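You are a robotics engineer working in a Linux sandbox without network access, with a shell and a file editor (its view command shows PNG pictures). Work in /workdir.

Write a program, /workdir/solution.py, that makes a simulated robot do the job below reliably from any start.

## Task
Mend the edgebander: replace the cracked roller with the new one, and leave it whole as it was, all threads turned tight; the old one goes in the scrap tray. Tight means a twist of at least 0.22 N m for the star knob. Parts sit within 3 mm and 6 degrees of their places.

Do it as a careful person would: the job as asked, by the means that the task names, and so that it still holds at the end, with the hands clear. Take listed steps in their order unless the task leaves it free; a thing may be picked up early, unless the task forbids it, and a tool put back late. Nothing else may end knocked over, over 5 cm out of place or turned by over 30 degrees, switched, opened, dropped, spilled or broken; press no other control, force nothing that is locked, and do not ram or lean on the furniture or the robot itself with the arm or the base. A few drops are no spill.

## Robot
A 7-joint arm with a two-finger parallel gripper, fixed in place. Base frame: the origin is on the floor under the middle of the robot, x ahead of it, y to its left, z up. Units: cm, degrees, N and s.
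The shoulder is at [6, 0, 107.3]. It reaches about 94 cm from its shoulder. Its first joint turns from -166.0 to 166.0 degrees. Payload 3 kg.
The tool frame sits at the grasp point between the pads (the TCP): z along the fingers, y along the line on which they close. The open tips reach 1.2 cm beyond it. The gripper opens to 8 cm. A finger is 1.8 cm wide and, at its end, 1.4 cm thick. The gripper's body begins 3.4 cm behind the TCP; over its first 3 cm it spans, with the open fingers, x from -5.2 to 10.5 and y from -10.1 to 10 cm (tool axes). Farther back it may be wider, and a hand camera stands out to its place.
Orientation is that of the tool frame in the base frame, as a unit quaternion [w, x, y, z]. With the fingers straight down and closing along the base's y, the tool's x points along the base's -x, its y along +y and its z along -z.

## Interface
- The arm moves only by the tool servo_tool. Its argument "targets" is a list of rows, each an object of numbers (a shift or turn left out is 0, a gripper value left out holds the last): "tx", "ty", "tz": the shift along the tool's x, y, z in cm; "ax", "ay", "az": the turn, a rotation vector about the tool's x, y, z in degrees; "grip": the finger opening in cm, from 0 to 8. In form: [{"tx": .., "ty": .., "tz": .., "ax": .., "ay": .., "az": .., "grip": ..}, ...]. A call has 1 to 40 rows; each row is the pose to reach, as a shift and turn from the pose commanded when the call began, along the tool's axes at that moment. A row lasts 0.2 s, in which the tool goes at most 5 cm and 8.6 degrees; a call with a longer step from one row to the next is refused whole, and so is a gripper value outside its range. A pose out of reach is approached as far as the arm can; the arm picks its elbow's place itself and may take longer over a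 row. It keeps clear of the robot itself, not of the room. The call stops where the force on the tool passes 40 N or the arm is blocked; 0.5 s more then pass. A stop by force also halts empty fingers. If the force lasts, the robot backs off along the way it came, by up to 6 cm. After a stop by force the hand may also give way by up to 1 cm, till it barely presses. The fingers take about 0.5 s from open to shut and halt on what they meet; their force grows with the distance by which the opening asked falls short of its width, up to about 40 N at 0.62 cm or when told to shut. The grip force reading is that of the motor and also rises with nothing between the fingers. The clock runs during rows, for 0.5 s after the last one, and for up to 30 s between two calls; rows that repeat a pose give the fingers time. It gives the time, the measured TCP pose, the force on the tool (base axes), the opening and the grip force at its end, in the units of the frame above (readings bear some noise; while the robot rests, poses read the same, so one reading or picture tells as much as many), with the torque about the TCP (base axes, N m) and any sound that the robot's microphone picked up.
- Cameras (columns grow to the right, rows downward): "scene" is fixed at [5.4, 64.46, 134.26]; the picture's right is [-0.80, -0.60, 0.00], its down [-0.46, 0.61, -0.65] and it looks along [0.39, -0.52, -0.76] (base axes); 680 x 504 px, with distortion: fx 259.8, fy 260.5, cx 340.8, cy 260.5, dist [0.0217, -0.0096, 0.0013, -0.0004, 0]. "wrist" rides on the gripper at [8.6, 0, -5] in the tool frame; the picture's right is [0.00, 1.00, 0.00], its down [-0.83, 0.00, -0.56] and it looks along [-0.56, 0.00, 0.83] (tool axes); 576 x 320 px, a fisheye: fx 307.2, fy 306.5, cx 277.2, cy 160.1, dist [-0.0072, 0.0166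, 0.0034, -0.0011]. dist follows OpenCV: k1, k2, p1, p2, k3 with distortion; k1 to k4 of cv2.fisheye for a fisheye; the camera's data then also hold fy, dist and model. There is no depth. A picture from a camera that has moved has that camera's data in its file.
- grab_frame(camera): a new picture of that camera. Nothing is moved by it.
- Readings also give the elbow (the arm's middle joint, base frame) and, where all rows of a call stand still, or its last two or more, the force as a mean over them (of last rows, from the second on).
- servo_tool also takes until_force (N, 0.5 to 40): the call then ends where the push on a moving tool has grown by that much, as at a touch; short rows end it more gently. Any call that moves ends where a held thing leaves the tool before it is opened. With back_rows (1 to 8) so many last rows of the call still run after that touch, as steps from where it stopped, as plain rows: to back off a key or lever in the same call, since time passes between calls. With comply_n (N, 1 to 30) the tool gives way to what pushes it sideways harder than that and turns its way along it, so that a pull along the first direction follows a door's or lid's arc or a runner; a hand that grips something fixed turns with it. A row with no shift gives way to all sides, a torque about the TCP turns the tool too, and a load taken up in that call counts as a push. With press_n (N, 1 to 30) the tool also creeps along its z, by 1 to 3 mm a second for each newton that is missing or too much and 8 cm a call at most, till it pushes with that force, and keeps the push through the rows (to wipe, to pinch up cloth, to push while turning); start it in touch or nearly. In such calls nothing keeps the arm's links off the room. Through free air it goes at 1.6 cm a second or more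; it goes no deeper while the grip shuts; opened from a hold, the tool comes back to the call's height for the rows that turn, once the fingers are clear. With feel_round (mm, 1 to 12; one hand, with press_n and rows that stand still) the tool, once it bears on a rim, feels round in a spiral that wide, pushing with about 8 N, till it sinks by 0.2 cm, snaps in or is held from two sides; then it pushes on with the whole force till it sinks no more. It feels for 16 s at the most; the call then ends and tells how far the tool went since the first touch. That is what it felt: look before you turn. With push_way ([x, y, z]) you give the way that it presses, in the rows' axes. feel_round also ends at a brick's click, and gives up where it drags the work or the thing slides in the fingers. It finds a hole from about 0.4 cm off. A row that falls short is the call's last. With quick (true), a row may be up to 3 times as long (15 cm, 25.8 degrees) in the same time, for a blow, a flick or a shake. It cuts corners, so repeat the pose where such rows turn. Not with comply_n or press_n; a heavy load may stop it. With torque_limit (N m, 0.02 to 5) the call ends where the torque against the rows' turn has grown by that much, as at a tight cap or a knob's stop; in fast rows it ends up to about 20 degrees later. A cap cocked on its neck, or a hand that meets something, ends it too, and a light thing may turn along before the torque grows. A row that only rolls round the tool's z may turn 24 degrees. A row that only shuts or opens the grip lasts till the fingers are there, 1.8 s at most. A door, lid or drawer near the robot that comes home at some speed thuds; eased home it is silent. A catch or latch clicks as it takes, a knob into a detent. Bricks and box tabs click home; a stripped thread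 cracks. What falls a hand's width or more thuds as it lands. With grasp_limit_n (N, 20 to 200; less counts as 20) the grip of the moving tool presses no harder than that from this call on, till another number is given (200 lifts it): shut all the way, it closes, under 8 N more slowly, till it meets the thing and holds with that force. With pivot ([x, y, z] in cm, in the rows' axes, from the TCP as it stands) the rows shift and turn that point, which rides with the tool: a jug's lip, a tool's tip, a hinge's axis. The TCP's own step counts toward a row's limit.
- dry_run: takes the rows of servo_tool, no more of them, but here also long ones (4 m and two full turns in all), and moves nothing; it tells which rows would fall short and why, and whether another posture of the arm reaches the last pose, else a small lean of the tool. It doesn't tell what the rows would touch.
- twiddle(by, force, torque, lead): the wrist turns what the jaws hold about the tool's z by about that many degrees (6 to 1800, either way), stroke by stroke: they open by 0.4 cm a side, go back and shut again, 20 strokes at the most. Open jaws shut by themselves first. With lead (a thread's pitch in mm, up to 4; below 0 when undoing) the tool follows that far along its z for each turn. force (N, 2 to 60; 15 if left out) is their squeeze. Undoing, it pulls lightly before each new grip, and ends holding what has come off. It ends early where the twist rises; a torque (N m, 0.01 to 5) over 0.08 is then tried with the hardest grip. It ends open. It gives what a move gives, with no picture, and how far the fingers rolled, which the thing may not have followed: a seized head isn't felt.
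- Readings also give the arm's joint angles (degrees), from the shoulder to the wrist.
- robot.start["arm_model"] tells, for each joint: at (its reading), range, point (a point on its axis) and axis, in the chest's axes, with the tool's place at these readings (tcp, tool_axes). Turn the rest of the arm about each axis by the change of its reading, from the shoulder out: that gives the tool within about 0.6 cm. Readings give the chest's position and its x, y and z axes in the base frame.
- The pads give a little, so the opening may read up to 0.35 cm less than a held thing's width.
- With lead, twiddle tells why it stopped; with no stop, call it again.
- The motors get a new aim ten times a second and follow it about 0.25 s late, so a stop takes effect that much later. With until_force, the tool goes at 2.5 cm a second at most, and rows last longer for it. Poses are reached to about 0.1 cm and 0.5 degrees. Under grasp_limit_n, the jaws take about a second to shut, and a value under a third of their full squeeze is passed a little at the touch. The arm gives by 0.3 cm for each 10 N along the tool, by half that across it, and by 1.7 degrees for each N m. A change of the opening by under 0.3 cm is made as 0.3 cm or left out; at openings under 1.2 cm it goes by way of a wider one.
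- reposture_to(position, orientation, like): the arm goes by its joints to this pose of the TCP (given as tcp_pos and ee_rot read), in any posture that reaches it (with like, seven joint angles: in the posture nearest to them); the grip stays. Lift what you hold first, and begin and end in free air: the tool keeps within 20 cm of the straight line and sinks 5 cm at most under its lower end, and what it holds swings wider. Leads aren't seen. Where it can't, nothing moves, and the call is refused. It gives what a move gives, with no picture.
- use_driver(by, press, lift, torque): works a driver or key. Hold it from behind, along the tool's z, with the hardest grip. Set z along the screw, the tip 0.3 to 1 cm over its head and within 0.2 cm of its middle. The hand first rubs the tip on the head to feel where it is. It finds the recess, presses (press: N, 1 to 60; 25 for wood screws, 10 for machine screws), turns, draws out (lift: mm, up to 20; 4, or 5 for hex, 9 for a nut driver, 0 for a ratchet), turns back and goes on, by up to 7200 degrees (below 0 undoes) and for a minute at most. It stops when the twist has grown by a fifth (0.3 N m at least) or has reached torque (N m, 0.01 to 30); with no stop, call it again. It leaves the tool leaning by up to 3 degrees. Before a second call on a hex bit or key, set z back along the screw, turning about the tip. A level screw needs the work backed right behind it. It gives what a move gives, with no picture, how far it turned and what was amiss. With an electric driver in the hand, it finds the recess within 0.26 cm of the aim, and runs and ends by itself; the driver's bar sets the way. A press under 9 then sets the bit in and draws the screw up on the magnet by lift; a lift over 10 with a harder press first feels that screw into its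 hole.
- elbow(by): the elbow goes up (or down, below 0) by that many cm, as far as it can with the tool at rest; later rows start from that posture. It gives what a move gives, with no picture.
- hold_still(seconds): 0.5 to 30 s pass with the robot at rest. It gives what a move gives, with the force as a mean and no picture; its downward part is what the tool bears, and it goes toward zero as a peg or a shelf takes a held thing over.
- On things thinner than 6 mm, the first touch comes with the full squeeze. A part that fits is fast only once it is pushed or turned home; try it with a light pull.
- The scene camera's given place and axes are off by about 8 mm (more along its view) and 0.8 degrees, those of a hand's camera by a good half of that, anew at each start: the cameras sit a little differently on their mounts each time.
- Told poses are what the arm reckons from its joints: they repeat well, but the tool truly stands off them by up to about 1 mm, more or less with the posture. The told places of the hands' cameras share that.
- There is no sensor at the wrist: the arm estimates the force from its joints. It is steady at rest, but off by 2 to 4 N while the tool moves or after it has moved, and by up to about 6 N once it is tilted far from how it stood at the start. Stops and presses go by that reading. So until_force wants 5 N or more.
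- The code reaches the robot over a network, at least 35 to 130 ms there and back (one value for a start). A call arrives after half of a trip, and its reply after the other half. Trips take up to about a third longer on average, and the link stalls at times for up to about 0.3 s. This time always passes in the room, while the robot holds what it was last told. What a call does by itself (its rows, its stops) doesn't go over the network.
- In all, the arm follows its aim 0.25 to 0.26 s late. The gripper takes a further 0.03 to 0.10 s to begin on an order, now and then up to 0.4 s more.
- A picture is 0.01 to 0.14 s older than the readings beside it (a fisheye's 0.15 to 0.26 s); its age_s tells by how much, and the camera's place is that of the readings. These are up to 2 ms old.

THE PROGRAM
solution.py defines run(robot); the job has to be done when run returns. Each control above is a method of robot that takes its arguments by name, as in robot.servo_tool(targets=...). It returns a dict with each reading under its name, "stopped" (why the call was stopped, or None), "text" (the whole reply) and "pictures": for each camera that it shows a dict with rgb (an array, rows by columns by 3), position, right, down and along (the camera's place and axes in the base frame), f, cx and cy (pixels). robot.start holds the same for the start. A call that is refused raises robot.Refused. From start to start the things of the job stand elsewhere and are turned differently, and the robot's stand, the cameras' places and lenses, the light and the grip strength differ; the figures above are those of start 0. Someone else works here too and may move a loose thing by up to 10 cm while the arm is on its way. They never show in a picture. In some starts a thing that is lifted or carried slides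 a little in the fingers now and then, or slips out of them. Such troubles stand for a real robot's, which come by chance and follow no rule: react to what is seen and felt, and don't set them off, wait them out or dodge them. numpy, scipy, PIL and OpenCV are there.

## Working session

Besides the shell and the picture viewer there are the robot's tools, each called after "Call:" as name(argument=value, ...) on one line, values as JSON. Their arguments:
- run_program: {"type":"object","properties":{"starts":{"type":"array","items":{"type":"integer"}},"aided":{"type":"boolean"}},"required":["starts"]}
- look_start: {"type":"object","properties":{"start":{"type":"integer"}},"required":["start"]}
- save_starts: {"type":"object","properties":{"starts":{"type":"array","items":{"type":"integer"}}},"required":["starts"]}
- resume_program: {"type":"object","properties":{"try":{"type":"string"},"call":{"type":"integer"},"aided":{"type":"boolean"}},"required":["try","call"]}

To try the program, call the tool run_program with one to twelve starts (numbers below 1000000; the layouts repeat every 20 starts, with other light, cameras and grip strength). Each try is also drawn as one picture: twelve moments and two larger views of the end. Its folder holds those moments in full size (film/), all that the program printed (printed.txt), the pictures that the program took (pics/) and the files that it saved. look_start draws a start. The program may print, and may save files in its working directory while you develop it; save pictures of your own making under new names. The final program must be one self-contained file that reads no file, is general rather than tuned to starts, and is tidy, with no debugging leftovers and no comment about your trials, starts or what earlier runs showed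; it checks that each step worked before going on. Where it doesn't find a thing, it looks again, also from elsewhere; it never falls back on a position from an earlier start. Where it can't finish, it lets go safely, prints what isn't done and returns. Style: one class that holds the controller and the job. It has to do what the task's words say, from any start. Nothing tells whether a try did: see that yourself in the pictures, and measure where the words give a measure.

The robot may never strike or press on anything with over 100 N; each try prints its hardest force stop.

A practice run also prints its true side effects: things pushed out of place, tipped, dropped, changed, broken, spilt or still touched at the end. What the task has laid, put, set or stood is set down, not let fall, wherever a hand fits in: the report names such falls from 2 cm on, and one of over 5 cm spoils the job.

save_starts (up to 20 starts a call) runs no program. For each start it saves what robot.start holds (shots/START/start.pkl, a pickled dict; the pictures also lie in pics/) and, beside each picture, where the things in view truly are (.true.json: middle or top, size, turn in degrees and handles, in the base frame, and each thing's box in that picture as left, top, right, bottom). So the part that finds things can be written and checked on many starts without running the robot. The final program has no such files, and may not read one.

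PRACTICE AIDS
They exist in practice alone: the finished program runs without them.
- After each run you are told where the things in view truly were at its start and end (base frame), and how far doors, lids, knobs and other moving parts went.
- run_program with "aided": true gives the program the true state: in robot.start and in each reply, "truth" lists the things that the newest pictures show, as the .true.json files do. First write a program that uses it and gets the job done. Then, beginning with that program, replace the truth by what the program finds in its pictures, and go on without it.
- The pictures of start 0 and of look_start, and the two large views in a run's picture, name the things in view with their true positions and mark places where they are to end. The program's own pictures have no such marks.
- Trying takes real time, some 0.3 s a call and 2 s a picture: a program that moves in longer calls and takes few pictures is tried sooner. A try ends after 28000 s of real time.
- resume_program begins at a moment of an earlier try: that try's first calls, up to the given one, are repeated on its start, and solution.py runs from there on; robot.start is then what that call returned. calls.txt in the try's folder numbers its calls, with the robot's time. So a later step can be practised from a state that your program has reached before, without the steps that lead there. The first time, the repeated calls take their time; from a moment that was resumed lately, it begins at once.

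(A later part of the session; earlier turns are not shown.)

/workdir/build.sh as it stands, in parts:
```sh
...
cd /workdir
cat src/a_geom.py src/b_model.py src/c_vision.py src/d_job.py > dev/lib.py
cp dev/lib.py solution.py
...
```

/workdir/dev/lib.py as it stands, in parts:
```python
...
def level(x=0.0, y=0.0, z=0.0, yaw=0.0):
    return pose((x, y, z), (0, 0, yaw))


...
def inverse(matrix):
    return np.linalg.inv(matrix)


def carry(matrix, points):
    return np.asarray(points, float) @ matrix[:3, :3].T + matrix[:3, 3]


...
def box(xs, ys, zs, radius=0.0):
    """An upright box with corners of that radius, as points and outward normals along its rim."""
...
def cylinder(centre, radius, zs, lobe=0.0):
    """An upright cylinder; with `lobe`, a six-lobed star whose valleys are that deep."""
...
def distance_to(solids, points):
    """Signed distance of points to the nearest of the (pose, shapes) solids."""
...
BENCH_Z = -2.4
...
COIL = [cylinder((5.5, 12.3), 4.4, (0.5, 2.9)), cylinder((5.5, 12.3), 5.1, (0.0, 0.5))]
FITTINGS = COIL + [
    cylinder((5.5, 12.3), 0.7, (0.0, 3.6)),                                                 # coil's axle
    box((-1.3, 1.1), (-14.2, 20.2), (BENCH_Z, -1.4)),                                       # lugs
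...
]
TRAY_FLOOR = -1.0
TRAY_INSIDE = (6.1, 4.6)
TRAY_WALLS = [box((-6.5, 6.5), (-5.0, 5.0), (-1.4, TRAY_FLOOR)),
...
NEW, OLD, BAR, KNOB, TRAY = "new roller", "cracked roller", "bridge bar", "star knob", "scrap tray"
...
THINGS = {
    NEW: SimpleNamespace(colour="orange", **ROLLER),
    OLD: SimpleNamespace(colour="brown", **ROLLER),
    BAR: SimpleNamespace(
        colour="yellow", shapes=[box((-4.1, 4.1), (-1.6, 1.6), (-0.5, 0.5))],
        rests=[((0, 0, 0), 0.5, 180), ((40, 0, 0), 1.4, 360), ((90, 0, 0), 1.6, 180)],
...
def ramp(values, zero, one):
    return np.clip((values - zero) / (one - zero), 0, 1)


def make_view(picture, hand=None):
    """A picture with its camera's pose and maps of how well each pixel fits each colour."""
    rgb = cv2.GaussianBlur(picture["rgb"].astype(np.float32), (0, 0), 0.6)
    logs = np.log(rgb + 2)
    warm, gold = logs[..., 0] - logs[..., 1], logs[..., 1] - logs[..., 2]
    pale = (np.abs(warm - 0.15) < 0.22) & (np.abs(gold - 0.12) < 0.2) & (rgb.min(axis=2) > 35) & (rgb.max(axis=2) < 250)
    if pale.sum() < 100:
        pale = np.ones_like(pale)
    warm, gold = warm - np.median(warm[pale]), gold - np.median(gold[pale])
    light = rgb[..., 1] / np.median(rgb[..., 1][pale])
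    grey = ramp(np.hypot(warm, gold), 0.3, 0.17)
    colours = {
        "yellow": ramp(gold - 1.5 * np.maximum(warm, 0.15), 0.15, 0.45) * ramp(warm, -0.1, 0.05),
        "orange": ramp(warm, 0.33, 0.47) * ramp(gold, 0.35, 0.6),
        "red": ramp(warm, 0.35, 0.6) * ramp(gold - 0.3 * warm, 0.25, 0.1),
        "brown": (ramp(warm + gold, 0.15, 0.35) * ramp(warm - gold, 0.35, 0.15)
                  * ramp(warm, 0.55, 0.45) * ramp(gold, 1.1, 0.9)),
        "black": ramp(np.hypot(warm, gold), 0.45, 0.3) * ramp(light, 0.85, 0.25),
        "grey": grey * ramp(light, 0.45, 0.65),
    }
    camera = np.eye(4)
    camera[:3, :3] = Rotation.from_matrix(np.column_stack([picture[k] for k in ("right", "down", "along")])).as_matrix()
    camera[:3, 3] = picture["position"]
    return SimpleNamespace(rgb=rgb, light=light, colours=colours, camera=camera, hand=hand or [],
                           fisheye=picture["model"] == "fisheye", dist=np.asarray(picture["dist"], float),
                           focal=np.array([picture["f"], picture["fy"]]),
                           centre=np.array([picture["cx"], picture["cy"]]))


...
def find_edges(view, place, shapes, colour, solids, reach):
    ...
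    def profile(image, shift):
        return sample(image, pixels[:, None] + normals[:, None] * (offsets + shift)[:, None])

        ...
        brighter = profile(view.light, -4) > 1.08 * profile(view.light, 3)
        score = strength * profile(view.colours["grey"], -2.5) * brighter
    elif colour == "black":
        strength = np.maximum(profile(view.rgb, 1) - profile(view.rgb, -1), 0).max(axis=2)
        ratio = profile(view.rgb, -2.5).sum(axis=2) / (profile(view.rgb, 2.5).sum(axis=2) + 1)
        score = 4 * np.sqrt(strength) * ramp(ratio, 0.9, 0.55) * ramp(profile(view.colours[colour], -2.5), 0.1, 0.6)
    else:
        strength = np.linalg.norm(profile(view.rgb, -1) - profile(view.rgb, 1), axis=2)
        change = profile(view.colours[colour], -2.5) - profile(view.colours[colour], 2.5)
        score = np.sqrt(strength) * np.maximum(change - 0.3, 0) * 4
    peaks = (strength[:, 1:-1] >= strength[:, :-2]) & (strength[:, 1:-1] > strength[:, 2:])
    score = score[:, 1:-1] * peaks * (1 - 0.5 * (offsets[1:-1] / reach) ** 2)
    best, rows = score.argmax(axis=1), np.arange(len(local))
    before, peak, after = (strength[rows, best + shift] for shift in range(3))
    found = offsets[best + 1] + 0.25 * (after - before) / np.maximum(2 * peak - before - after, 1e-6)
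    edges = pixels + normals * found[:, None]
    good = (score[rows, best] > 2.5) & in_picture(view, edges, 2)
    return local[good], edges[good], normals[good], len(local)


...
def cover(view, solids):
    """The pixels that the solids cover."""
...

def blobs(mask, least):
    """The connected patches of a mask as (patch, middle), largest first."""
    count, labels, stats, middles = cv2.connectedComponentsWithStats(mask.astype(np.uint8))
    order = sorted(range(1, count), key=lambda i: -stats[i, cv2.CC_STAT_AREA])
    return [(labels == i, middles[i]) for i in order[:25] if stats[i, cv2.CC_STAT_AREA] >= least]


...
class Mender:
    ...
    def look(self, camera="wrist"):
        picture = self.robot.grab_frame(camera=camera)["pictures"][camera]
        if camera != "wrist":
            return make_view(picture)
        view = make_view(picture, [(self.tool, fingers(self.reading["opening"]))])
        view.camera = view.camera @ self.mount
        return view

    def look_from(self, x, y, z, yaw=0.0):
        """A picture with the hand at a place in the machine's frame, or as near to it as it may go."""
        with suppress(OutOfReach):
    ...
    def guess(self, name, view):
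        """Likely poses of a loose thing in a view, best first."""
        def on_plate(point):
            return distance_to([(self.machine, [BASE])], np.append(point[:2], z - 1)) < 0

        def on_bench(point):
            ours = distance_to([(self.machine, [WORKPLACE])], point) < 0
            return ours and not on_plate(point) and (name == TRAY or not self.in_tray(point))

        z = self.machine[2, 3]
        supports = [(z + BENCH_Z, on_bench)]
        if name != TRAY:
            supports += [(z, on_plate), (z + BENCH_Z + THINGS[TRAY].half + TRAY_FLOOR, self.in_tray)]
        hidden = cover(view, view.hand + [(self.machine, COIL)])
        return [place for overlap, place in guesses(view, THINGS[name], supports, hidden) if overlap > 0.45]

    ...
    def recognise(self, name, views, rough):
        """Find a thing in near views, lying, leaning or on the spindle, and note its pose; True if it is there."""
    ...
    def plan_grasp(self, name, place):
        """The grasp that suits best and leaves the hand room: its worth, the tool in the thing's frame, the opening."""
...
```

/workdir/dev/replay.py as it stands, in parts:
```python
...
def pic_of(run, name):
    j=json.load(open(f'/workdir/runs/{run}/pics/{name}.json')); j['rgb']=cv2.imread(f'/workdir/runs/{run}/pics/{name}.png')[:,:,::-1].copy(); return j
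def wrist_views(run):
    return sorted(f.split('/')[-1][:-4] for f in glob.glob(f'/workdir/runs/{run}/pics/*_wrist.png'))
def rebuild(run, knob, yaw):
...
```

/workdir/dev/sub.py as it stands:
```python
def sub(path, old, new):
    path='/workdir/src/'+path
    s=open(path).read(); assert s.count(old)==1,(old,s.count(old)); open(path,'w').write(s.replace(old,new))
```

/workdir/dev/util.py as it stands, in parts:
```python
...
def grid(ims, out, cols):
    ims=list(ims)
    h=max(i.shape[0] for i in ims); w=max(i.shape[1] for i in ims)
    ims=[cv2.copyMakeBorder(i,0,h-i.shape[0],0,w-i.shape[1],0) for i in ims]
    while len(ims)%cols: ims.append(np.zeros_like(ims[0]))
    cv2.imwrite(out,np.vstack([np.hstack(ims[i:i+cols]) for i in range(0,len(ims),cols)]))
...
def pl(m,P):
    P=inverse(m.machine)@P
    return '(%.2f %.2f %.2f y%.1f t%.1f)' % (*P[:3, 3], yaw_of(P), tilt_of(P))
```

Call:
run_program(starts=[272,273,274,275,276,277,278,279,4284,51328,730021,990007])

```text
start 272: the program ran to its end; ended at 659 s after 220 calls; force stops 0; side effects: none; picture: runs/070_start272/film.png
truly, at the start (base frame, cm): roller middle [20.5, 55.5, 76.1], turned 50.0 degrees; bridge bar middle [51.0, 42.5, 81.6], turned -45.0 degrees; star knob middle [49.2, 40.7, 83.2], turned -45.0 degrees; cracked roller middle [49.2, 40.7, 78.9], turned -45.0 degrees; scrap top [31.6, 65.4, 74.4], turned 154.0 degrees; screw foot middle [58.9, 21.0, 75.6], turned -45.0 degrees; screw foot middle [64.9, 27.0, 75.6], turned -45.0 degrees; leg socket middle [64.8, 15.1, 75.7], turned -51.0 degrees; leg socket middle [70.8, 21.1, 75.7], turned -47.0 degrees; screw foot middle [70.9, 33.1, 75.6], turned -45.0 degrees
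truly, at the end (base frame, cm): roller middle [49.2, 40.7, 78.9], turned 51.0 degrees; bridge bar middle [50.9, 42.5, 81.6], turned -44.0 degrees; star knob middle [49.2, 40.7, 83.2], turned 133.0 degrees; cracked roller middle [31.6, 65.6, 76.5], turned -45.0 degrees; scrap top [31.6, 65.4, 74.4], turned 154.0 degrees; scrap tray middle [31.6, 65.4, 75.4], turned 154.0 degrees; edgebander leaflet middle [48.1, 81.8, 87.3], turned -58.0 degrees
The edgebander is mended.

start 273: the program ran to its end; ended at 699 s after 232 calls; force stops 0; side effects: none; picture: runs/070_start273/film.png
truly, at the start (base frame, cm): roller middle [19.8, 46.5, 76.1], turned 120.0 degrees; bridge bar middle [47.4, 39.0, 81.6], turned -45.0 degrees; star knob middle [45.7, 37.2, 83.2], turned -45.0 degrees; cracked roller middle [45.7, 37.2, 78.9], turned -45.0 degrees; scrap top [17.7, 65.8, 74.4], turned -45.0 degrees
truly, at the end (base frame, cm): roller middle [45.6, 37.2, 78.9], turned 120.0 degrees; bridge bar middle [47.4, 38.9, 81.6], turned -45.0 degrees; star knob middle [45.7, 37.2, 83.2], turned 74.0 degrees; cracked roller middle [17.7, 65.8, 76.5], turned -45.0 degrees; scrap top [17.7, 65.8, 74.4], turned -45.0 degrees; scrap tray middle [17.7, 65.8, 75.4], turned -45.0 degrees; edgebander leaflet middle [55.2, 67.9, 87.3], turned -39.0 degrees
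The edgebander is mended.

start 274: the program ran to its end; ended at 690 s after 234 calls; force stops 1, the hardest at 40 N; side effects: none; picture: runs/070_start274/film.png
truly, at the start (base frame, cm): roller middle [29.6, 42.9, 76.1], turned -10.0 degrees; bridge bar middle [47.4, 24.8, 81.6], turned -45.0 degrees; star knob middle [45.7, 23.1, 83.2], turned -45.0 degrees; cracked roller middle [45.7, 23.1, 78.9], turned -45.0 degrees; scrap top [17.7, 51.6, 74.4], turned -45.0 degrees; screw foot middle [55.4, 3.3, 75.6], turned -45.0 degrees; screw foot middle [61.4, 9.4, 75.6], turned -45.0 degrees; leg socket middle [61.3, -2.6, 75.7], turned -51.0 degrees; leg socket middle [67.3, 3.4, 75.7], turned -47.0 degrees; screw foot middle [67.4, 15.4, 75.6], turned -45.0 degrees; leg socket middle [73.3, 9.4, 75.7], turned -43.0 degrees
truly, at the end (base frame, cm): roller middle [45.7, 23.0, 78.9], turned -10.0 degrees; bridge bar middle [47.4, 24.8, 81.6], turned -45.0 degrees; star knob middle [45.7, 23.1, 83.2], turned -46.0 degrees; cracked roller middle [17.7, 51.6, 76.5], turned -45.0 degrees; scrap top [17.7, 51.6, 74.4], turned -45.0 degrees; scrap tray middle [17.7, 51.6, 75.4], turned -45.0 degrees; edgebander leaflet middle [42.1, 59.3, 87.3], turned -53.0 degrees
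The edgebander is mended.

start 275: the program ran to its end; ended at 1032 s after 525 calls; force stops 0; side effects: none; picture: runs/070_start275/film.png
truly, at the start (base frame, cm): roller middle [13.6, 53.7, 76.1], turned 152.0 degrees; bridge bar middle [43.9, 42.5, 81.6], turned -45.0 degrees; star knob middle [42.1, 40.7, 83.2], turned -45.0 degrees; cracked roller middle [42.1, 40.7, 78.9], turned -45.0 degrees; scrap top [25.4, 60.8, 74.4], turned 10.0 degrees
truly, at the end (base frame, cm): roller middle [13.6, 53.7, 76.1], turned 152.0 degrees; bridge bar middle [34.9, 39.3, 76.9], turned -65.0 degrees; star knob middle [44.3, 29.7, 77.5], turned 165.0 degrees; cracked roller middle [35.6, 47.8, 80.9], turned 40.0 degrees; scrap top [25.4, 60.8, 74.4], turned 10.0 degrees; scrap tray middle [25.4, 60.8, 75.4], turned 10.0 degrees; screw foot middle [51.8, 21.0, 75.6], turned -45.0 degrees
Setback in the step 'put the cracked roller in the scrap tray': the cracked roller slipped out of the fingers.
Setback in the step 'put the cracked roller in the scrap tray': the cracked roller slipped out of the fingers.
Setback in the step 'put the cracked roller in the scrap tray': the cracked roller is nowhere to be seen.
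Setback in the step 'put the cracked roller in the scrap tray': the cracked roller is nowhere to be seen.
Setback in the step 'put the cracked roller in the scrap tray': the cracked roller is nowhere to be seen.
Setback in the step 'put the cracked roller in the scrap tray': the cracked roller is nowhere to be seen.
Setback in the step 'put the cracked roller in the scrap tray': the cracked roller is nowhere to be seen.
Setback in the step 'put the cracked roller in the scrap tray': the cracked roller is nowhere to be seen.
Not done: put the cracked roller in the scrap tray; fit the new roller; fit the bridge bar; screw the star knob tight; see that the cracked roller is still in the tray.

start 276: the program ran to its end; ended at 683 s after 225 calls; force stops 0; side effects: none; picture: runs/070_start276/film.png
truly, at the start (base frame, cm): roller middle [27.8, 32.5, 76.1], turned -41.0 degrees; bridge bar middle [43.9, 35.4, 81.6], turned -45.0 degrees; star knob middle [42.1, 33.7, 83.2], turned -45.0 degrees; cracked roller middle [42.1, 33.7, 78.9], turned -45.0 degrees; scrap top [16.5, 58.9, 74.4], turned 145.0 degrees; scrap tray middle [16.5, 58.9, 75.4], turned 145.0 degrees; edgebander leaflet middle [48.3, 64.7, 87.3], turned -57.0 degrees
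truly, at the end (base frame, cm): roller middle [42.1, 33.6, 78.9], turned -26.0 degrees; bridge bar middle [43.9, 35.4, 81.6], turned -45.0 degrees; star knob middle [42.1, 33.7, 83.2], turned 70.0 degrees; cracked roller middle [16.6, 58.9, 76.5], turned -45.0 degrees; scrap top [16.5, 58.9, 74.4], turned 145.0 degrees; scrap tray middle [16.5, 58.9, 75.4], turned 145.0 degrees; edgebander leaflet middle [48.3, 64.7, 87.3], turned -57.0 degrees
The edgebander is mended.

start 277: the program ran to its end; ended at 679 s after 224 calls; force stops 0; side effects: none; picture: runs/070_start277/film.png
truly, at the start (base frame, cm): roller middle [16.9, 44.4, 76.1], turned -51.0 degrees; bridge bar middle [43.9, 35.4, 81.6], turned -45.0 degrees; star knob middle [42.1, 33.7, 83.2], turned -45.0 degrees; cracked roller middle [42.1, 33.7, 78.9], turned -45.0 degrees; scrap top [14.1, 62.2, 74.4], turned -45.0 degrees; screw foot middle [51.8, 13.9, 75.6], turned -45.0 degrees; leg socket middle [57.8, 8.0, 75.7], turned -51.0 degrees; screw foot middle [57.8, 19.9, 75.6], turned -45.0 degrees; leg socket middle [63.8, 14.0, 75.7], turned -47.0 degrees; screw foot middle [63.9, 26.0, 75.6], turned -45.0 degrees
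truly, at the end (base frame, cm): roller middle [42.2, 33.6, 78.9], turned -51.0 degrees; bridge bar middle [43.9, 35.4, 81.6], turned -45.0 degrees; star knob middle [42.1, 33.7, 83.2], turned 132.0 degrees; cracked roller middle [14.1, 62.3, 76.5], turned -45.0 degrees; scrap top [14.1, 62.2, 74.4], turned -45.0 degrees; scrap tray middle [14.1, 62.2, 75.4], turned -45.0 degrees; edgebander leaflet middle [49.8, 71.5, 87.3], turned -36.0 degrees
The edgebander is mended.

start 278: the program ran to its end; ended at 714 s after 240 calls; force stops 0; side effects: none; picture: runs/070_start278/film.png
truly, at the start (base frame, cm): roller middle [39.1, 34.6, 76.1], turned -54.0 degrees; bridge bar middle [54.5, 39.0, 81.6], turned -45.0 degrees; star knob middle [52.8, 37.2, 83.2], turned -45.0 degrees; cracked roller middle [52.8, 37.2, 78.9], turned -45.0 degrees; scrap top [24.7, 65.8, 74.4], turned -45.0 degrees; scrap tray middle [24.7, 65.8, 75.4], turned -45.0 degrees
truly, at the end (base frame, cm): roller middle [52.8, 37.2, 78.9], turned -39.0 degrees; bridge bar middle [54.5, 39.0, 81.6], turned -45.0 degrees; star knob middle [52.7, 37.2, 83.2], turned 132.0 degrees; cracked roller middle [24.7, 65.7, 76.5], turned -45.0 degrees; scrap top [24.8, 65.8, 74.4], turned -45.0 degrees; scrap tray middle [24.8, 65.8, 75.4], turned -45.0 degrees; edgebander leaflet middle [60.0, 68.8, 87.3], turned -54.0 degrees
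The edgebander is mended.

start 279: the program ran to its end; ended at 683 s after 228 calls; force stops 0; side effects: none; picture: runs/070_start279/film.png
truly, at the start (base frame, cm): roller middle [16.3, 44.8, 76.1], turned -88.0 degrees; bridge bar middle [40.4, 39.0, 81.6], turned -45.0 degrees; star knob middle [38.6, 37.2, 83.2], turned -45.0 degrees; cracked roller middle [38.6, 37.2, 78.9], turned -45.0 degrees; scrap top [20.9, 58.3, 74.4], turned -172.0 degrees; screw foot middle [48.3, 17.5, 75.6], turned -45.0 degrees; screw foot middle [54.3, 23.5, 75.6], turned -45.0 degrees; scrap tray middle [20.9, 58.3, 75.4], turned -172.0 degrees; screw foot middle [60.3, 29.5, 75.6], turned -45.0 degrees; edgebander leaflet middle [44.8, 69.3, 87.3], turned -37.0 degrees
truly, at the end (base frame, cm): roller middle [38.6, 37.2, 78.9], turned -88.0 degrees; bridge bar middle [40.4, 39.0, 81.6], turned -45.0 degrees; star knob middle [38.6, 37.2, 83.2], turned 133.0 degrees; cracked roller middle [20.9, 58.3, 76.5], turned -45.0 degrees; scrap top [20.9, 58.3, 74.4], turned -172.0 degrees; scrap tray middle [20.9, 58.3, 75.4], turned -172.0 degrees; edgebander leaflet middle [44.8, 69.3, 87.3], turned -37.0 degrees
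The edgebander is mended.

start 4284: the program ran to its end; ended at 689 s after 229 calls; force stops 0; side effects: none; picture: runs/070_start4284/film.png
truly, at the start (base frame, cm): roller middle [53.2, -29.0, 76.1], turned 127.0 degrees; bridge bar middle [35.4, -43.9, 81.6], turned -135.0 degrees; star knob middle [33.7, -42.1, 83.2], turned -135.0 degrees; cracked roller middle [33.7, -42.1, 78.9], turned -135.0 degrees; scrap top [62.2, -14.1, 74.4], turned -135.0 degrees; screw foot middle [13.9, -51.8, 75.6], turned -135.0 degrees; leg socket middle [8.0, -57.8, 75.7], turned -141.0 degrees; screw foot middle [19.9, -57.8, 75.6], turned -135.0 degrees; leg socket middle [14.0, -63.8, 75.7], turned -137.0 degrees; screw foot middle [26.0, -63.9, 75.6], turned -135.0 degrees; leg socket middle [20.0, -69.8, 75.7], turned -133.0 degrees
truly, at the end (base frame, cm): roller middle [33.6, -42.2, 78.9], turned 126.0 degrees; bridge bar middle [35.5, -43.9, 81.6], turned -135.0 degrees; star knob middle [33.7, -42.1, 83.2], turned 163.0 degrees; cracked roller middle [62.1, -14.2, 76.5], turned -135.0 degrees; scrap top [62.2, -14.1, 74.4], turned -135.0 degrees; scrap tray middle [62.2, -14.1, 75.4], turned -135.0 degrees; edgebander leaflet middle [73.8, -46.5, 87.3], turned -116.0 degrees
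The edgebander is mended.

start 51328: the program ran to its end; ended at 694 s after 230 calls; force stops 0; side effects: none; picture: runs/070_start51328/film.png
truly, at the start (base frame, cm): roller middle [60.2, 17.1, 76.1], turned 44.0 degrees; bridge bar middle [66.1, -11.0, 81.6], turned -90.0 degrees; star knob middle [63.6, -11.0, 83.2], turned -90.0 degrees; cracked roller middle [63.6, -11.0, 78.9], turned -90.0 degrees; scrap top [64.0, 29.0, 74.4], turned -90.0 degrees; scrap tray middle [64.0, 29.0, 75.4], turned -90.0 degrees
truly, at the end (base frame, cm): roller middle [63.6, -11.0, 78.9], turned 45.0 degrees; bridge bar middle [66.1, -11.0, 81.6], turned -90.0 degrees; star knob middle [63.6, -11.0, 83.2], turned 89.0 degrees; cracked roller middle [64.0, 29.1, 76.5], turned -90.0 degrees; scrap top [64.0, 29.0, 74.4], turned -90.0 degrees; scrap tray middle [64.0, 29.0, 75.4], turned -90.0 degrees; edgebander leaflet middle [97.8, 19.1, 87.3], turned -84.0 degrees
The edgebander is mended.

start 730021: the program ran to its end; ended at 776 s after 306 calls; force stops 1, the hardest at 40 N; side effects: none; picture: runs/070_start730021/film.png
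truly, at the start (base frame, cm): roller middle [12.5, 42.8, 76.1], turned -105.0 degrees; bridge bar middle [36.8, 35.4, 81.6], turned -45.0 degrees; star knob middle [35.1, 33.7, 83.2], turned -45.0 degrees; cracked roller middle [35.1, 33.7, 78.9], turned -45.0 degrees; scrap top [7.1, 62.2, 74.4], turned -45.0 degrees; edgebander leaflet middle [37.1, 76.5, 87.3], turned -35.0 degrees; screw foot middle [56.8, 26.0, 75.6], turned -45.0 degrees; screw foot middle [50.8, 19.9, 75.6], turned -45.0 degrees; screw foot middle [62.8, 32.0, 75.6], turned -45.0 degrees; screw foot middle [44.8, 13.9, 75.6], turned -45.0 degrees; scrap tray middle [7.1, 62.2, 75.4], turned -45.0 degrees
truly, at the end (base frame, cm): roller middle [35.1, 33.6, 78.9], turned -109.0 degrees; bridge bar middle [36.8, 35.4, 81.6], turned -45.0 degrees; star knob middle [35.1, 33.7, 83.2], turned 134.0 degrees; cracked roller middle [7.0, 62.3, 76.5], turned 17.0 degrees; scrap top [7.1, 62.2, 74.4], turned -45.0 degrees; scrap tray middle [7.1, 62.2, 75.4], turned -45.0 degrees; edgebander leaflet middle [37.1, 76.5, 87.3], turned -35.0 degrees
Setback in the step 'put the cracked roller in the scrap tray': the cracked roller slipped out of the fingers.
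Setback in the step 'fit the new roller': the new roller is no longer where it was.
Setback in the step 'fit the bridge bar': the bridge bar slipped out of the fingers.
The edgebander is mended.

start 990007: the program ran to its end; ended at 701 s after 233 calls; force stops 0; side effects: none; picture: runs/070_start990007/film.png
truly, at the start (base frame, cm): roller middle [29.4, 49.7, 76.1], turned -14.0 degrees; bridge bar middle [51.0, 35.4, 81.6], turned -45.0 degrees; star knob middle [49.2, 33.7, 83.2], turned -45.0 degrees; cracked roller middle [49.2, 33.7, 78.9], turned -45.0 degrees; scrap top [21.2, 62.2, 74.4], turned -45.0 degrees; screw foot middle [58.9, 13.9, 75.6], turned -45.0 degrees; leg socket middle [64.8, 8.0, 75.7], turned -51.0 degrees; screw foot middle [64.9, 19.9, 75.6], turned -45.0 degrees
truly, at the end (base frame, cm): roller middle [49.2, 33.6, 78.9], turned -15.0 degrees; bridge bar middle [51.0, 35.4, 81.6], turned -45.0 degrees; star knob middle [49.2, 33.7, 83.2], turned 134.0 degrees; cracked roller middle [21.1, 62.2, 76.5], turned -45.0 degrees; scrap top [21.2, 62.2, 74.4], turned -45.0 degrees; scrap tray middle [21.2, 62.2, 75.4], turned -45.0 degrees; edgebander leaflet middle [55.5, 59.0, 87.3], turned -43.0 degrees
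The edgebander is mended.
```

```bash
cd /workdir/runs; python3 - <<'E'
import glob,json,cv2,numpy as np,sys
sys.path.insert(0,'/workdir/dev')
from util import *
from replay import *
run='070_start275'
M=level(42.1,40.7,76.43,45)
print(carry(inverse(M),(35.6,47.8,80.9)).round(2))
ns=wrist_views(run)
for n in ns[16:48]:
    print(n[:3],carry(inverse(M),pic_of(run,n)['position']).round(0),end='; ')
E
awk '$2>325 && $2<480' 070_start275/calls.txt | awk '{printf "%s:%s:%s ", $1,int($2),substr($4,1,2)}'
```

```text
[0.42 9.62 4.47]
064 [-8.  4. 15.]; 091 [-15.  -9.  16.]; 095 [-6.  0. 18.]; 097 [-6.  0. 18.]; 101 [-6.  0. 17.]; 103 [-6. -0. 14.]; 118 [-15.   4.  16.]; 121 [-7. 26. 16.]; 123 [-9.  0. 16.]; 124 [-9.  0. 16.]; 128 [-9.  0. 15.]; 130 [-9.  0. 12.]; 145 [-6. 26. 16.]; 148 [-8.  9. 24.]; 150 [-8.  5. 24.]; 152 [-8. 13. 24.]; 156 [-3.  1. 16.]; 158 [-3.  9. 16.]; 160 [-3.  5. 16.]; 167 [ 1. 12. 14.]; 170 [ 1. 12. 11.]; 186 [-6. 26. 16.]; 189 [-12.  13.  20.]; 191 [-12.   9.  20.]; 193 [-12.  17.  20.]; 196 [ 2. 33. 16.]; 198 [ 2. 41. 16.]; 202 [-19.  22.  29.]; 206 [ 2. 29. 16.]; 208 [ 2. 37. 16.]; 210 [ 2. 23. 16.]; 212 [ 2. 31. 16.]; 102:326:se 103:326:gr 104:327:gr 105:327:dr 106:328:se 107:329:se 108:329:gr 109:331:se 110:331:gr 111:334:se 112:335:se 113:336:se 114:337:se 115:339:se 116:343:se 117:344:se 118:346:se 119:347:se 120:349:se 121:350:se 122:352:se 123:353:se 124:353:gr 125:356:se 126:358:se 127:358:gr 128:359:se 129:359:gr 130:361:se 131:361:gr 132:365:se 133:367:se 134:367:gr 135:368:se 136:368:gr 137:373:se 138:373:gr 139:374:dr 140:374:dr 141:374:dr 142:375:se 143:378:se 144:379:se 145:379:gr 146:382:se 147:382:gr 148:384:se 149:385:se 150:386:se 151:387:se 152:389:se 153:390:se 154:390:dr 155:393:se 156:395:se 157:396:se 158:398:se 159:399:se 160:401:se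 161:402:se 162:402:gr 163:404:se 164:406:se 165:406:gr 166:407:se 167:407:gr 168:408:se 169:409:gr 170:413:se 171:415:se 172:415:gr 173:416:se 174:416:gr 175:422:se 176:425:se 177:425:gr 178:425:gr 179:428:se 180:430:se 181:430:gr 182:432:se 183:432:gr 184:437:se 185:437:gr 186:438:se 187:438:gr 188:445:se 189:445:gr 190:447:se 191:447:gr 192:453:se 193:456:se 194:456:gr 195:456:gr 196:460:se 197:463:se 198:463:gr 199:464:se 200:464:gr 201:470:se 202:472:se 203:472:gr 204:472:gr 205:476:se 206:479:se 207:479:gr 
```

```bash
cd /workdir/runs; python3 - <<'E'
import glob,json,cv2,numpy as np,sys
sys.path.insert(0,'/workdir/dev')
from util import *
grid([cv2.resize(cv2.imread(f'070_start275/pics/{n}_wrist.png'),None,fx=.85,fy=.85) for n in ('148','160','170','189','191','202')],'/workdir/dev/a.png',3)
E
```

```text
(no output)
```

View /workdir/dev/a.png

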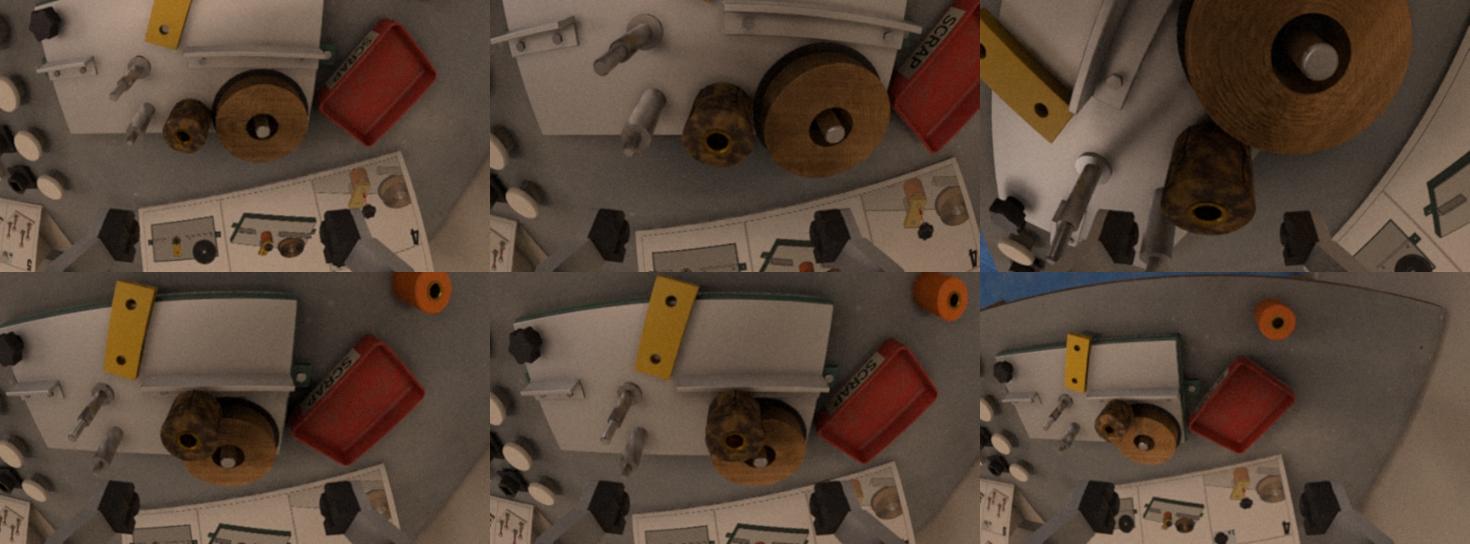

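```bash
cd /workdir/dev && python3 - <<'E'
from sub import sub
sub('b_model.py','''TRAY_FLOOR = -1.0
''','''PERCH = box((-2.5, 10.0), (5.0, 18.0), (2.6, 9.0))      # what falls here may stay up on the coil and the fence
TRAY_FLOOR = -1.0
''')
sub('d_job.py','''        def on_bench(point):
''','''        def perched(point):
            return distance_to([(self.machine, [PERCH])], point) < 0

        def on_bench(point):
''')
sub('d_job.py','''            supports += [(z, on_plate), (z + BENCH_Z + THINGS[TRAY].half + TRAY_FLOOR, self.in_tray)]
''','''            supports += [(z, on_plate), (z + PERCH.zs[0], perched),
                         (z + BENCH_Z + THINGS[TRAY].half + TRAY_FLOOR, self.in_tray)]
''')
sub('c_vision.py','''        score = np.sqrt(strength) * np.maximum(change - 0.3, 0) * 4
''','''        score = np.sqrt(strength) * np.maximum(change - 0.3, 0) * 4
        if colour == "brown":   # against the brown coil, only its darkness shows
            darker = ramp(profile(view.light, -2.5) / (profile(view.light, 2.5) + 0.01), 0.85, 0.6)
            score = np.maximum(score, np.sqrt(strength) * darker * profile(view.colours[colour], -2.5))
''')
E
cd /workdir; cat src/a_geom.py src/b_model.py src/c_vision.py src/d_job.py > dev/lib.py; cd dev; cat > t12.py <<'E'
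from replay import *
m,view=rebuild('070_start275',(42.1,40.7),45)
m.places={}
for pair in (('191','193'),('189',),('202',)):
    vs=[view(n+'_wrist') for n in pair]
    for v in vs: print([pl(m,g) for g in m.guess(OLD,v)[:6]])
    if len(vs)>1:
        orig=m.measure
        def meas(*a,**k):
            r=orig(*a,**k)
            if r[0]>.35: print('   %.2f'%r[0],pl(m,r[1]))
            return r
        m.measure=meas
        ok=m.recognise(OLD,vs,m.machine@level(-3,13,8)); print(ok, pl(m,m.places[OLD]) if ok else '')
        m.measure=orig
        if ok: P=m.places.pop(OLD); print(orig(OLD,vs[:1],P)[0]); print(m.plan_grasp(OLD,P)[0])
E
python3 t12.py
```

```text
machine [42.   40.73 76.43] 0.92 [ 0.37 -0.15 -0.28]
['(21.95 36.45 -0.30 y35.0 t90.0)', '(21.83 36.37 -0.30 y-45.0 t0.0)', '(-7.92 5.05 2.10 y-25.0 t90.0)', '(-8.01 5.18 2.10 y-45.0 t0.0)']
['(19.24 27.62 -0.30 y5.0 t90.0)', '(19.31 27.67 -0.30 y-45.0 t0.0)']
   0.85 (22.19 36.70 -0.29 y36.0 t90.0)
   0.82 (22.19 36.75 -0.30 y-45.0 t0.0)
   0.53 (18.24 27.28 -0.31 y27.5 t90.0)
   0.48 (18.45 27.60 -0.31 y-45.0 t0.0)
True (22.19 36.70 -0.29 y36.0 t90.0)
0.8452380952380952
-1.6132189791580633
['(0.26 9.84 4.70 y-25.0 t90.0)', '(20.02 34.85 -0.30 y-45.0 t90.0)', '(0.18 9.88 4.70 y-45.0 t0.0)']
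['(20.59 33.08 -0.30 y25.0 t90.0)', '(20.50 33.06 -0.30 y-45.0 t0.0)', '(18.82 26.79 -0.30 y5.0 t90.0)', '(18.74 26.77 -0.30 y-45.0 t0.0)', '(0.06 10.14 4.70 y-45.0 t90.0)', '(0.06 10.11 4.70 y-45.0 t0.0)']
```

```bash
cd /workdir/dev && python3 - <<'E'
from sub import sub
sub('c_vision.py','''        change = profile(view.colours[colour], -2.5) - profile(view.colours[colour], 2.5)
        score = np.sqrt(strength) * np.maximum(change - 0.3, 0) * 4
        if colour == "brown":   # against the brown coil, only its darkness shows
            darker = ramp(profile(view.light, -2.5) / (profile(view.light, 2.5) + 0.01), 0.85, 0.6)
            score = np.maximum(score, np.sqrt(strength) * darker * profile(view.colours[colour], -2.5))
''','''        change = profile(view.colours[colour], -2.5) - profile(view.colours[colour], 2.5)
        score = np.sqrt(strength) * np.maximum(change - 0.3, 0) * 4
        if colour == "brown":   # against the brown coil, only the roller's darkness shows
            darker = ramp(profile(view.light, -2.5) / (profile(view.light, 2.5) + 0.01), 0.85, 0.6)
            score = np.maximum(score, np.sqrt(strength) * darker * profile(view.coil, 2.5))
''')
sub('c_vision.py','''camera=camera, hand=hand or [],
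''','''camera=camera, hand=hand or [], coil=0 * light,
''')
E
cd /workdir; cat src/a_geom.py src/b_model.py src/c_vision.py src/d_job.py > dev/lib.py; cd dev; sed -i "s/^    vs=\[view(n+'_wrist') for n in pair\]/&\n    for v in vs: v.coil=cover(v,[(m.machine,COIL)]).astype(float)/" t12.py; cat >> t12.py <<'E'
ims=[]
for n in ('189','191','193'):
    v=view(n+'_wrist'); hid=cover(v,v.hand+[(m.machine,COIL)])
    im=v.raw[:,:,::-1].copy(); im[(v.colours['brown']>.5)&~hid]=(0,255,0); im[hid]=im[hid]//2+(80,0,0); ims.append(im)
grid(ims,'a.png',3)
E
python3 t12.py
```

```text
machine [42.   40.73 76.43] 0.92 [ 0.37 -0.15 -0.28]
['(21.95 36.45 -0.30 y35.0 t90.0)', '(21.83 36.37 -0.30 y-45.0 t0.0)', '(-7.92 5.05 2.10 y-25.0 t90.0)', '(-8.01 5.18 2.10 y-45.0 t0.0)']
['(19.24 27.62 -0.30 y5.0 t90.0)', '(19.31 27.67 -0.30 y-45.0 t0.0)']
   0.83 (22.19 36.70 -0.29 y36.0 t90.0)
   0.82 (22.20 36.75 -0.30 y-45.0 t0.0)
   0.53 (18.24 27.28 -0.31 y27.5 t90.0)
   0.48 (18.45 27.60 -0.31 y-45.0 t0.0)
True (22.19 36.70 -0.29 y36.0 t90.0)
0.8333333333333334
-1.6133939042389485
['(0.26 9.84 4.70 y-25.0 t90.0)', '(20.02 34.85 -0.30 y-45.0 t90.0)', '(0.18 9.88 4.70 y-45.0 t0.0)']
['(20.59 33.08 -0.30 y25.0 t90.0)', '(20.50 33.06 -0.30 y-45.0 t0.0)', '(18.82 26.79 -0.30 y5.0 t90.0)', '(18.74 26.77 -0.30 y-45.0 t0.0)', '(0.06 10.14 4.70 y-45.0 t90.0)', '(0.06 10.11 4.70 y-45.0 t0.0)']
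```

View /workdir/dev/a.png

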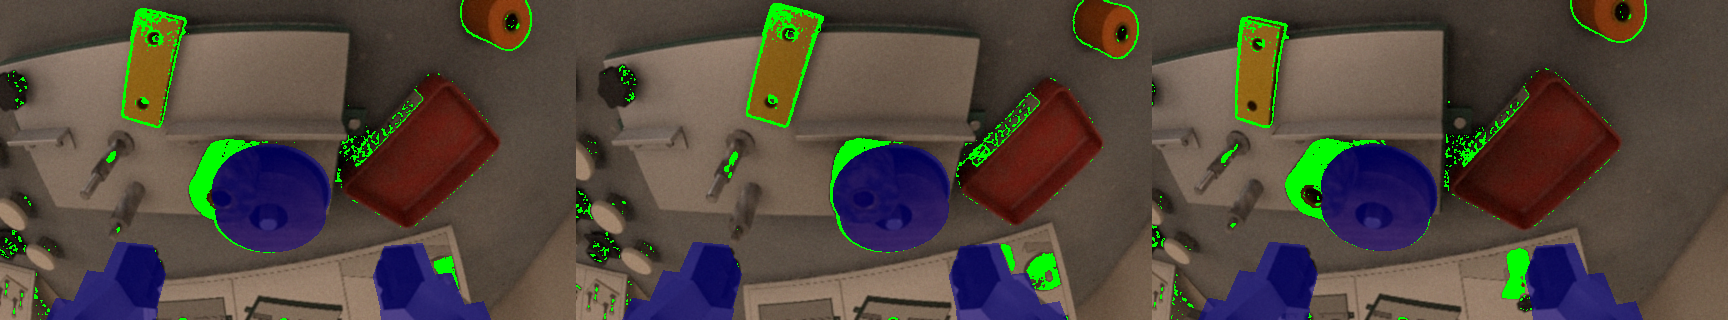

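```bash
cd /workdir/dev && cp src_v6/c_vision.py ../src/c_vision.py && python3 - <<'E'
from sub import sub
sub('b_model.py','''FITTINGS = COIL + [
''','''COIL_TOP, COIL_HOLE = (cylinder((5.5, 12.3), radius, (2.89, 2.9)) for radius in (4.4, 1.8))
FITTINGS = COIL + [
''')
sub('c_vision.py','''def blobs(mask, least):
''','''def blank(view, mask):
    """Take the prevailing colour of a region out of the colour maps, so that a thing before it stands out."""
    if mask.any():
        logs = np.log(view.rgb + 2)
        plain = mask & (np.abs(logs - np.median(logs[mask], axis=0)).max(axis=2) < 0.25)
        view.colours = {name: fit * ~plain for name, fit in view.colours.items()}


def blobs(mask, least):
''')
sub('d_job.py','''        view.camera = view.camera @ self.mount
        return view
''','''        view.camera = view.camera @ self.mount
        if self.machine is not None and not self.held:
            blank(view, cover(view, [(self.machine, [COIL_TOP])]))
        return view
''')
sub('d_job.py','''        hidden = cover(view, view.hand + [(self.machine, COIL)])
''','''        coil, top, hole = (cover(view, [(self.machine, shapes)]) for shapes in (COIL, [COIL_TOP], [COIL_HOLE]))
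        hidden = cover(view, view.hand) | hole | (coil & ~top if view.hand else coil)
''')
E
cd /workdir; cat src/a_geom.py src/b_model.py src/c_vision.py src/d_job.py > dev/lib.py; cd dev; cat > t12.py <<'E'
from replay import *
m,view0=rebuild('070_start275',(42.1,40.7),45)
def view(n):
    v=view0(n); blank(v,cover(v,[(m.machine,[COIL_TOP])])); return v
m.places={}
for pair in (('191','193'),('189',),('202',)):
    vs=[view(n+'_wrist') for n in pair]
    for v in vs: print([pl(m,g) for g in m.guess(OLD,v)[:6]])
    if len(vs)>1:
        orig=m.measure
        def meas(*a,**k):
            r=orig(*a,**k)
            if r[0]>.25: print('   %.2f'%r[0],pl(m,r[1]))
            return r
        m.measure=meas
        ok=m.recognise(OLD,vs,m.machine@level(-3,13,8)); print(ok, pl(m,m.places[OLD]) if ok else '')
        m.measure=orig
        m.places={}
        r=orig(OLD,vs,m.machine@level(0.2,9.9,4.7),[1,1,1,15,15,15]); print('free',r[0],pl(m,r[1]),orig(OLD,vs[:1],r[1])[0],m.plan_grasp(OLD,r[1])[0])
ims=[]
for n in ('189','191','193'):
    v=view(n+'_wrist'); coil, top, hole = (cover(v, [(m.machine, shapes)]) for shapes in (COIL, [COIL_TOP], [COIL_HOLE]))
    hid=hole|(coil&~top)
    im=v.raw[:,:,::-1].copy(); im[(v.colours['brown']>.5)&~hid]=(0,255,0); im[hid]=im[hid]//2+(80,0,0); ims.append(cv2.resize(im[100:280,140:380],None,fx=2,fy=2))
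grid(ims,'a.png',3)
E
python3 t12.py
```

```text
machine [42.   40.73 76.43] 0.92 [ 0.37 -0.15 -0.28]
['(21.95 36.45 -0.30 y35.0 t90.0)', '(21.83 36.37 -0.30 y-45.0 t0.0)', '(2.98 11.84 2.10 y35.0 t90.0)', '(2.91 11.92 2.10 y-45.0 t0.0)', '(-7.92 5.05 2.10 y-25.0 t90.0)', '(0.58 11.38 4.70 y15.0 t90.0)']
['(1.33 12.58 4.70 y45.0 t90.0)', '(19.24 27.62 -0.30 y5.0 t90.0)', '(19.31 27.67 -0.30 y-45.0 t0.0)', '(3.61 12.07 2.10 y125.0 t90.0)', '(0.94 13.00 4.70 y-45.0 t0.0)', '(3.61 12.16 2.10 y-45.0 t0.0)']
   0.83 (22.19 36.70 -0.29 y36.0 t90.0)
   0.82 (22.20 36.75 -0.30 y-45.0 t0.0)
   0.42 (0.18 9.61 4.67 y-45.0 t0.0)
   0.53 (18.24 27.28 -0.31 y27.5 t90.0)
   0.48 (18.45 27.60 -0.31 y-45.0 t0.0)
   0.31 (2.60 12.73 2.10 y131.2 t90.0)
True (22.19 36.70 -0.29 y36.0 t90.0)
free 0.6343283582089553 (0.36 9.57 4.37 y2.7 t4.9) 0.5075757575757576 0.037486862132061094
['(1.18 11.82 4.70 y65.0 t90.0)', '(3.64 11.65 2.10 y55.0 t90.0)', '(0.82 12.09 4.70 y-45.0 t0.0)', '(3.46 11.89 2.10 y-45.0 t0.0)', '(20.02 34.85 -0.30 y-45.0 t90.0)']
['(20.59 33.08 -0.30 y25.0 t90.0)', '(20.50 33.06 -0.30 y-45.0 t0.0)', '(18.82 26.79 -0.30 y5.0 t90.0)', '(18.74 26.77 -0.30 y-45.0 t0.0)', '(-0.22 10.60 4.70 y125.0 t90.0)', '(-0.28 10.63 4.70 y-45.0 t0.0)']
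```

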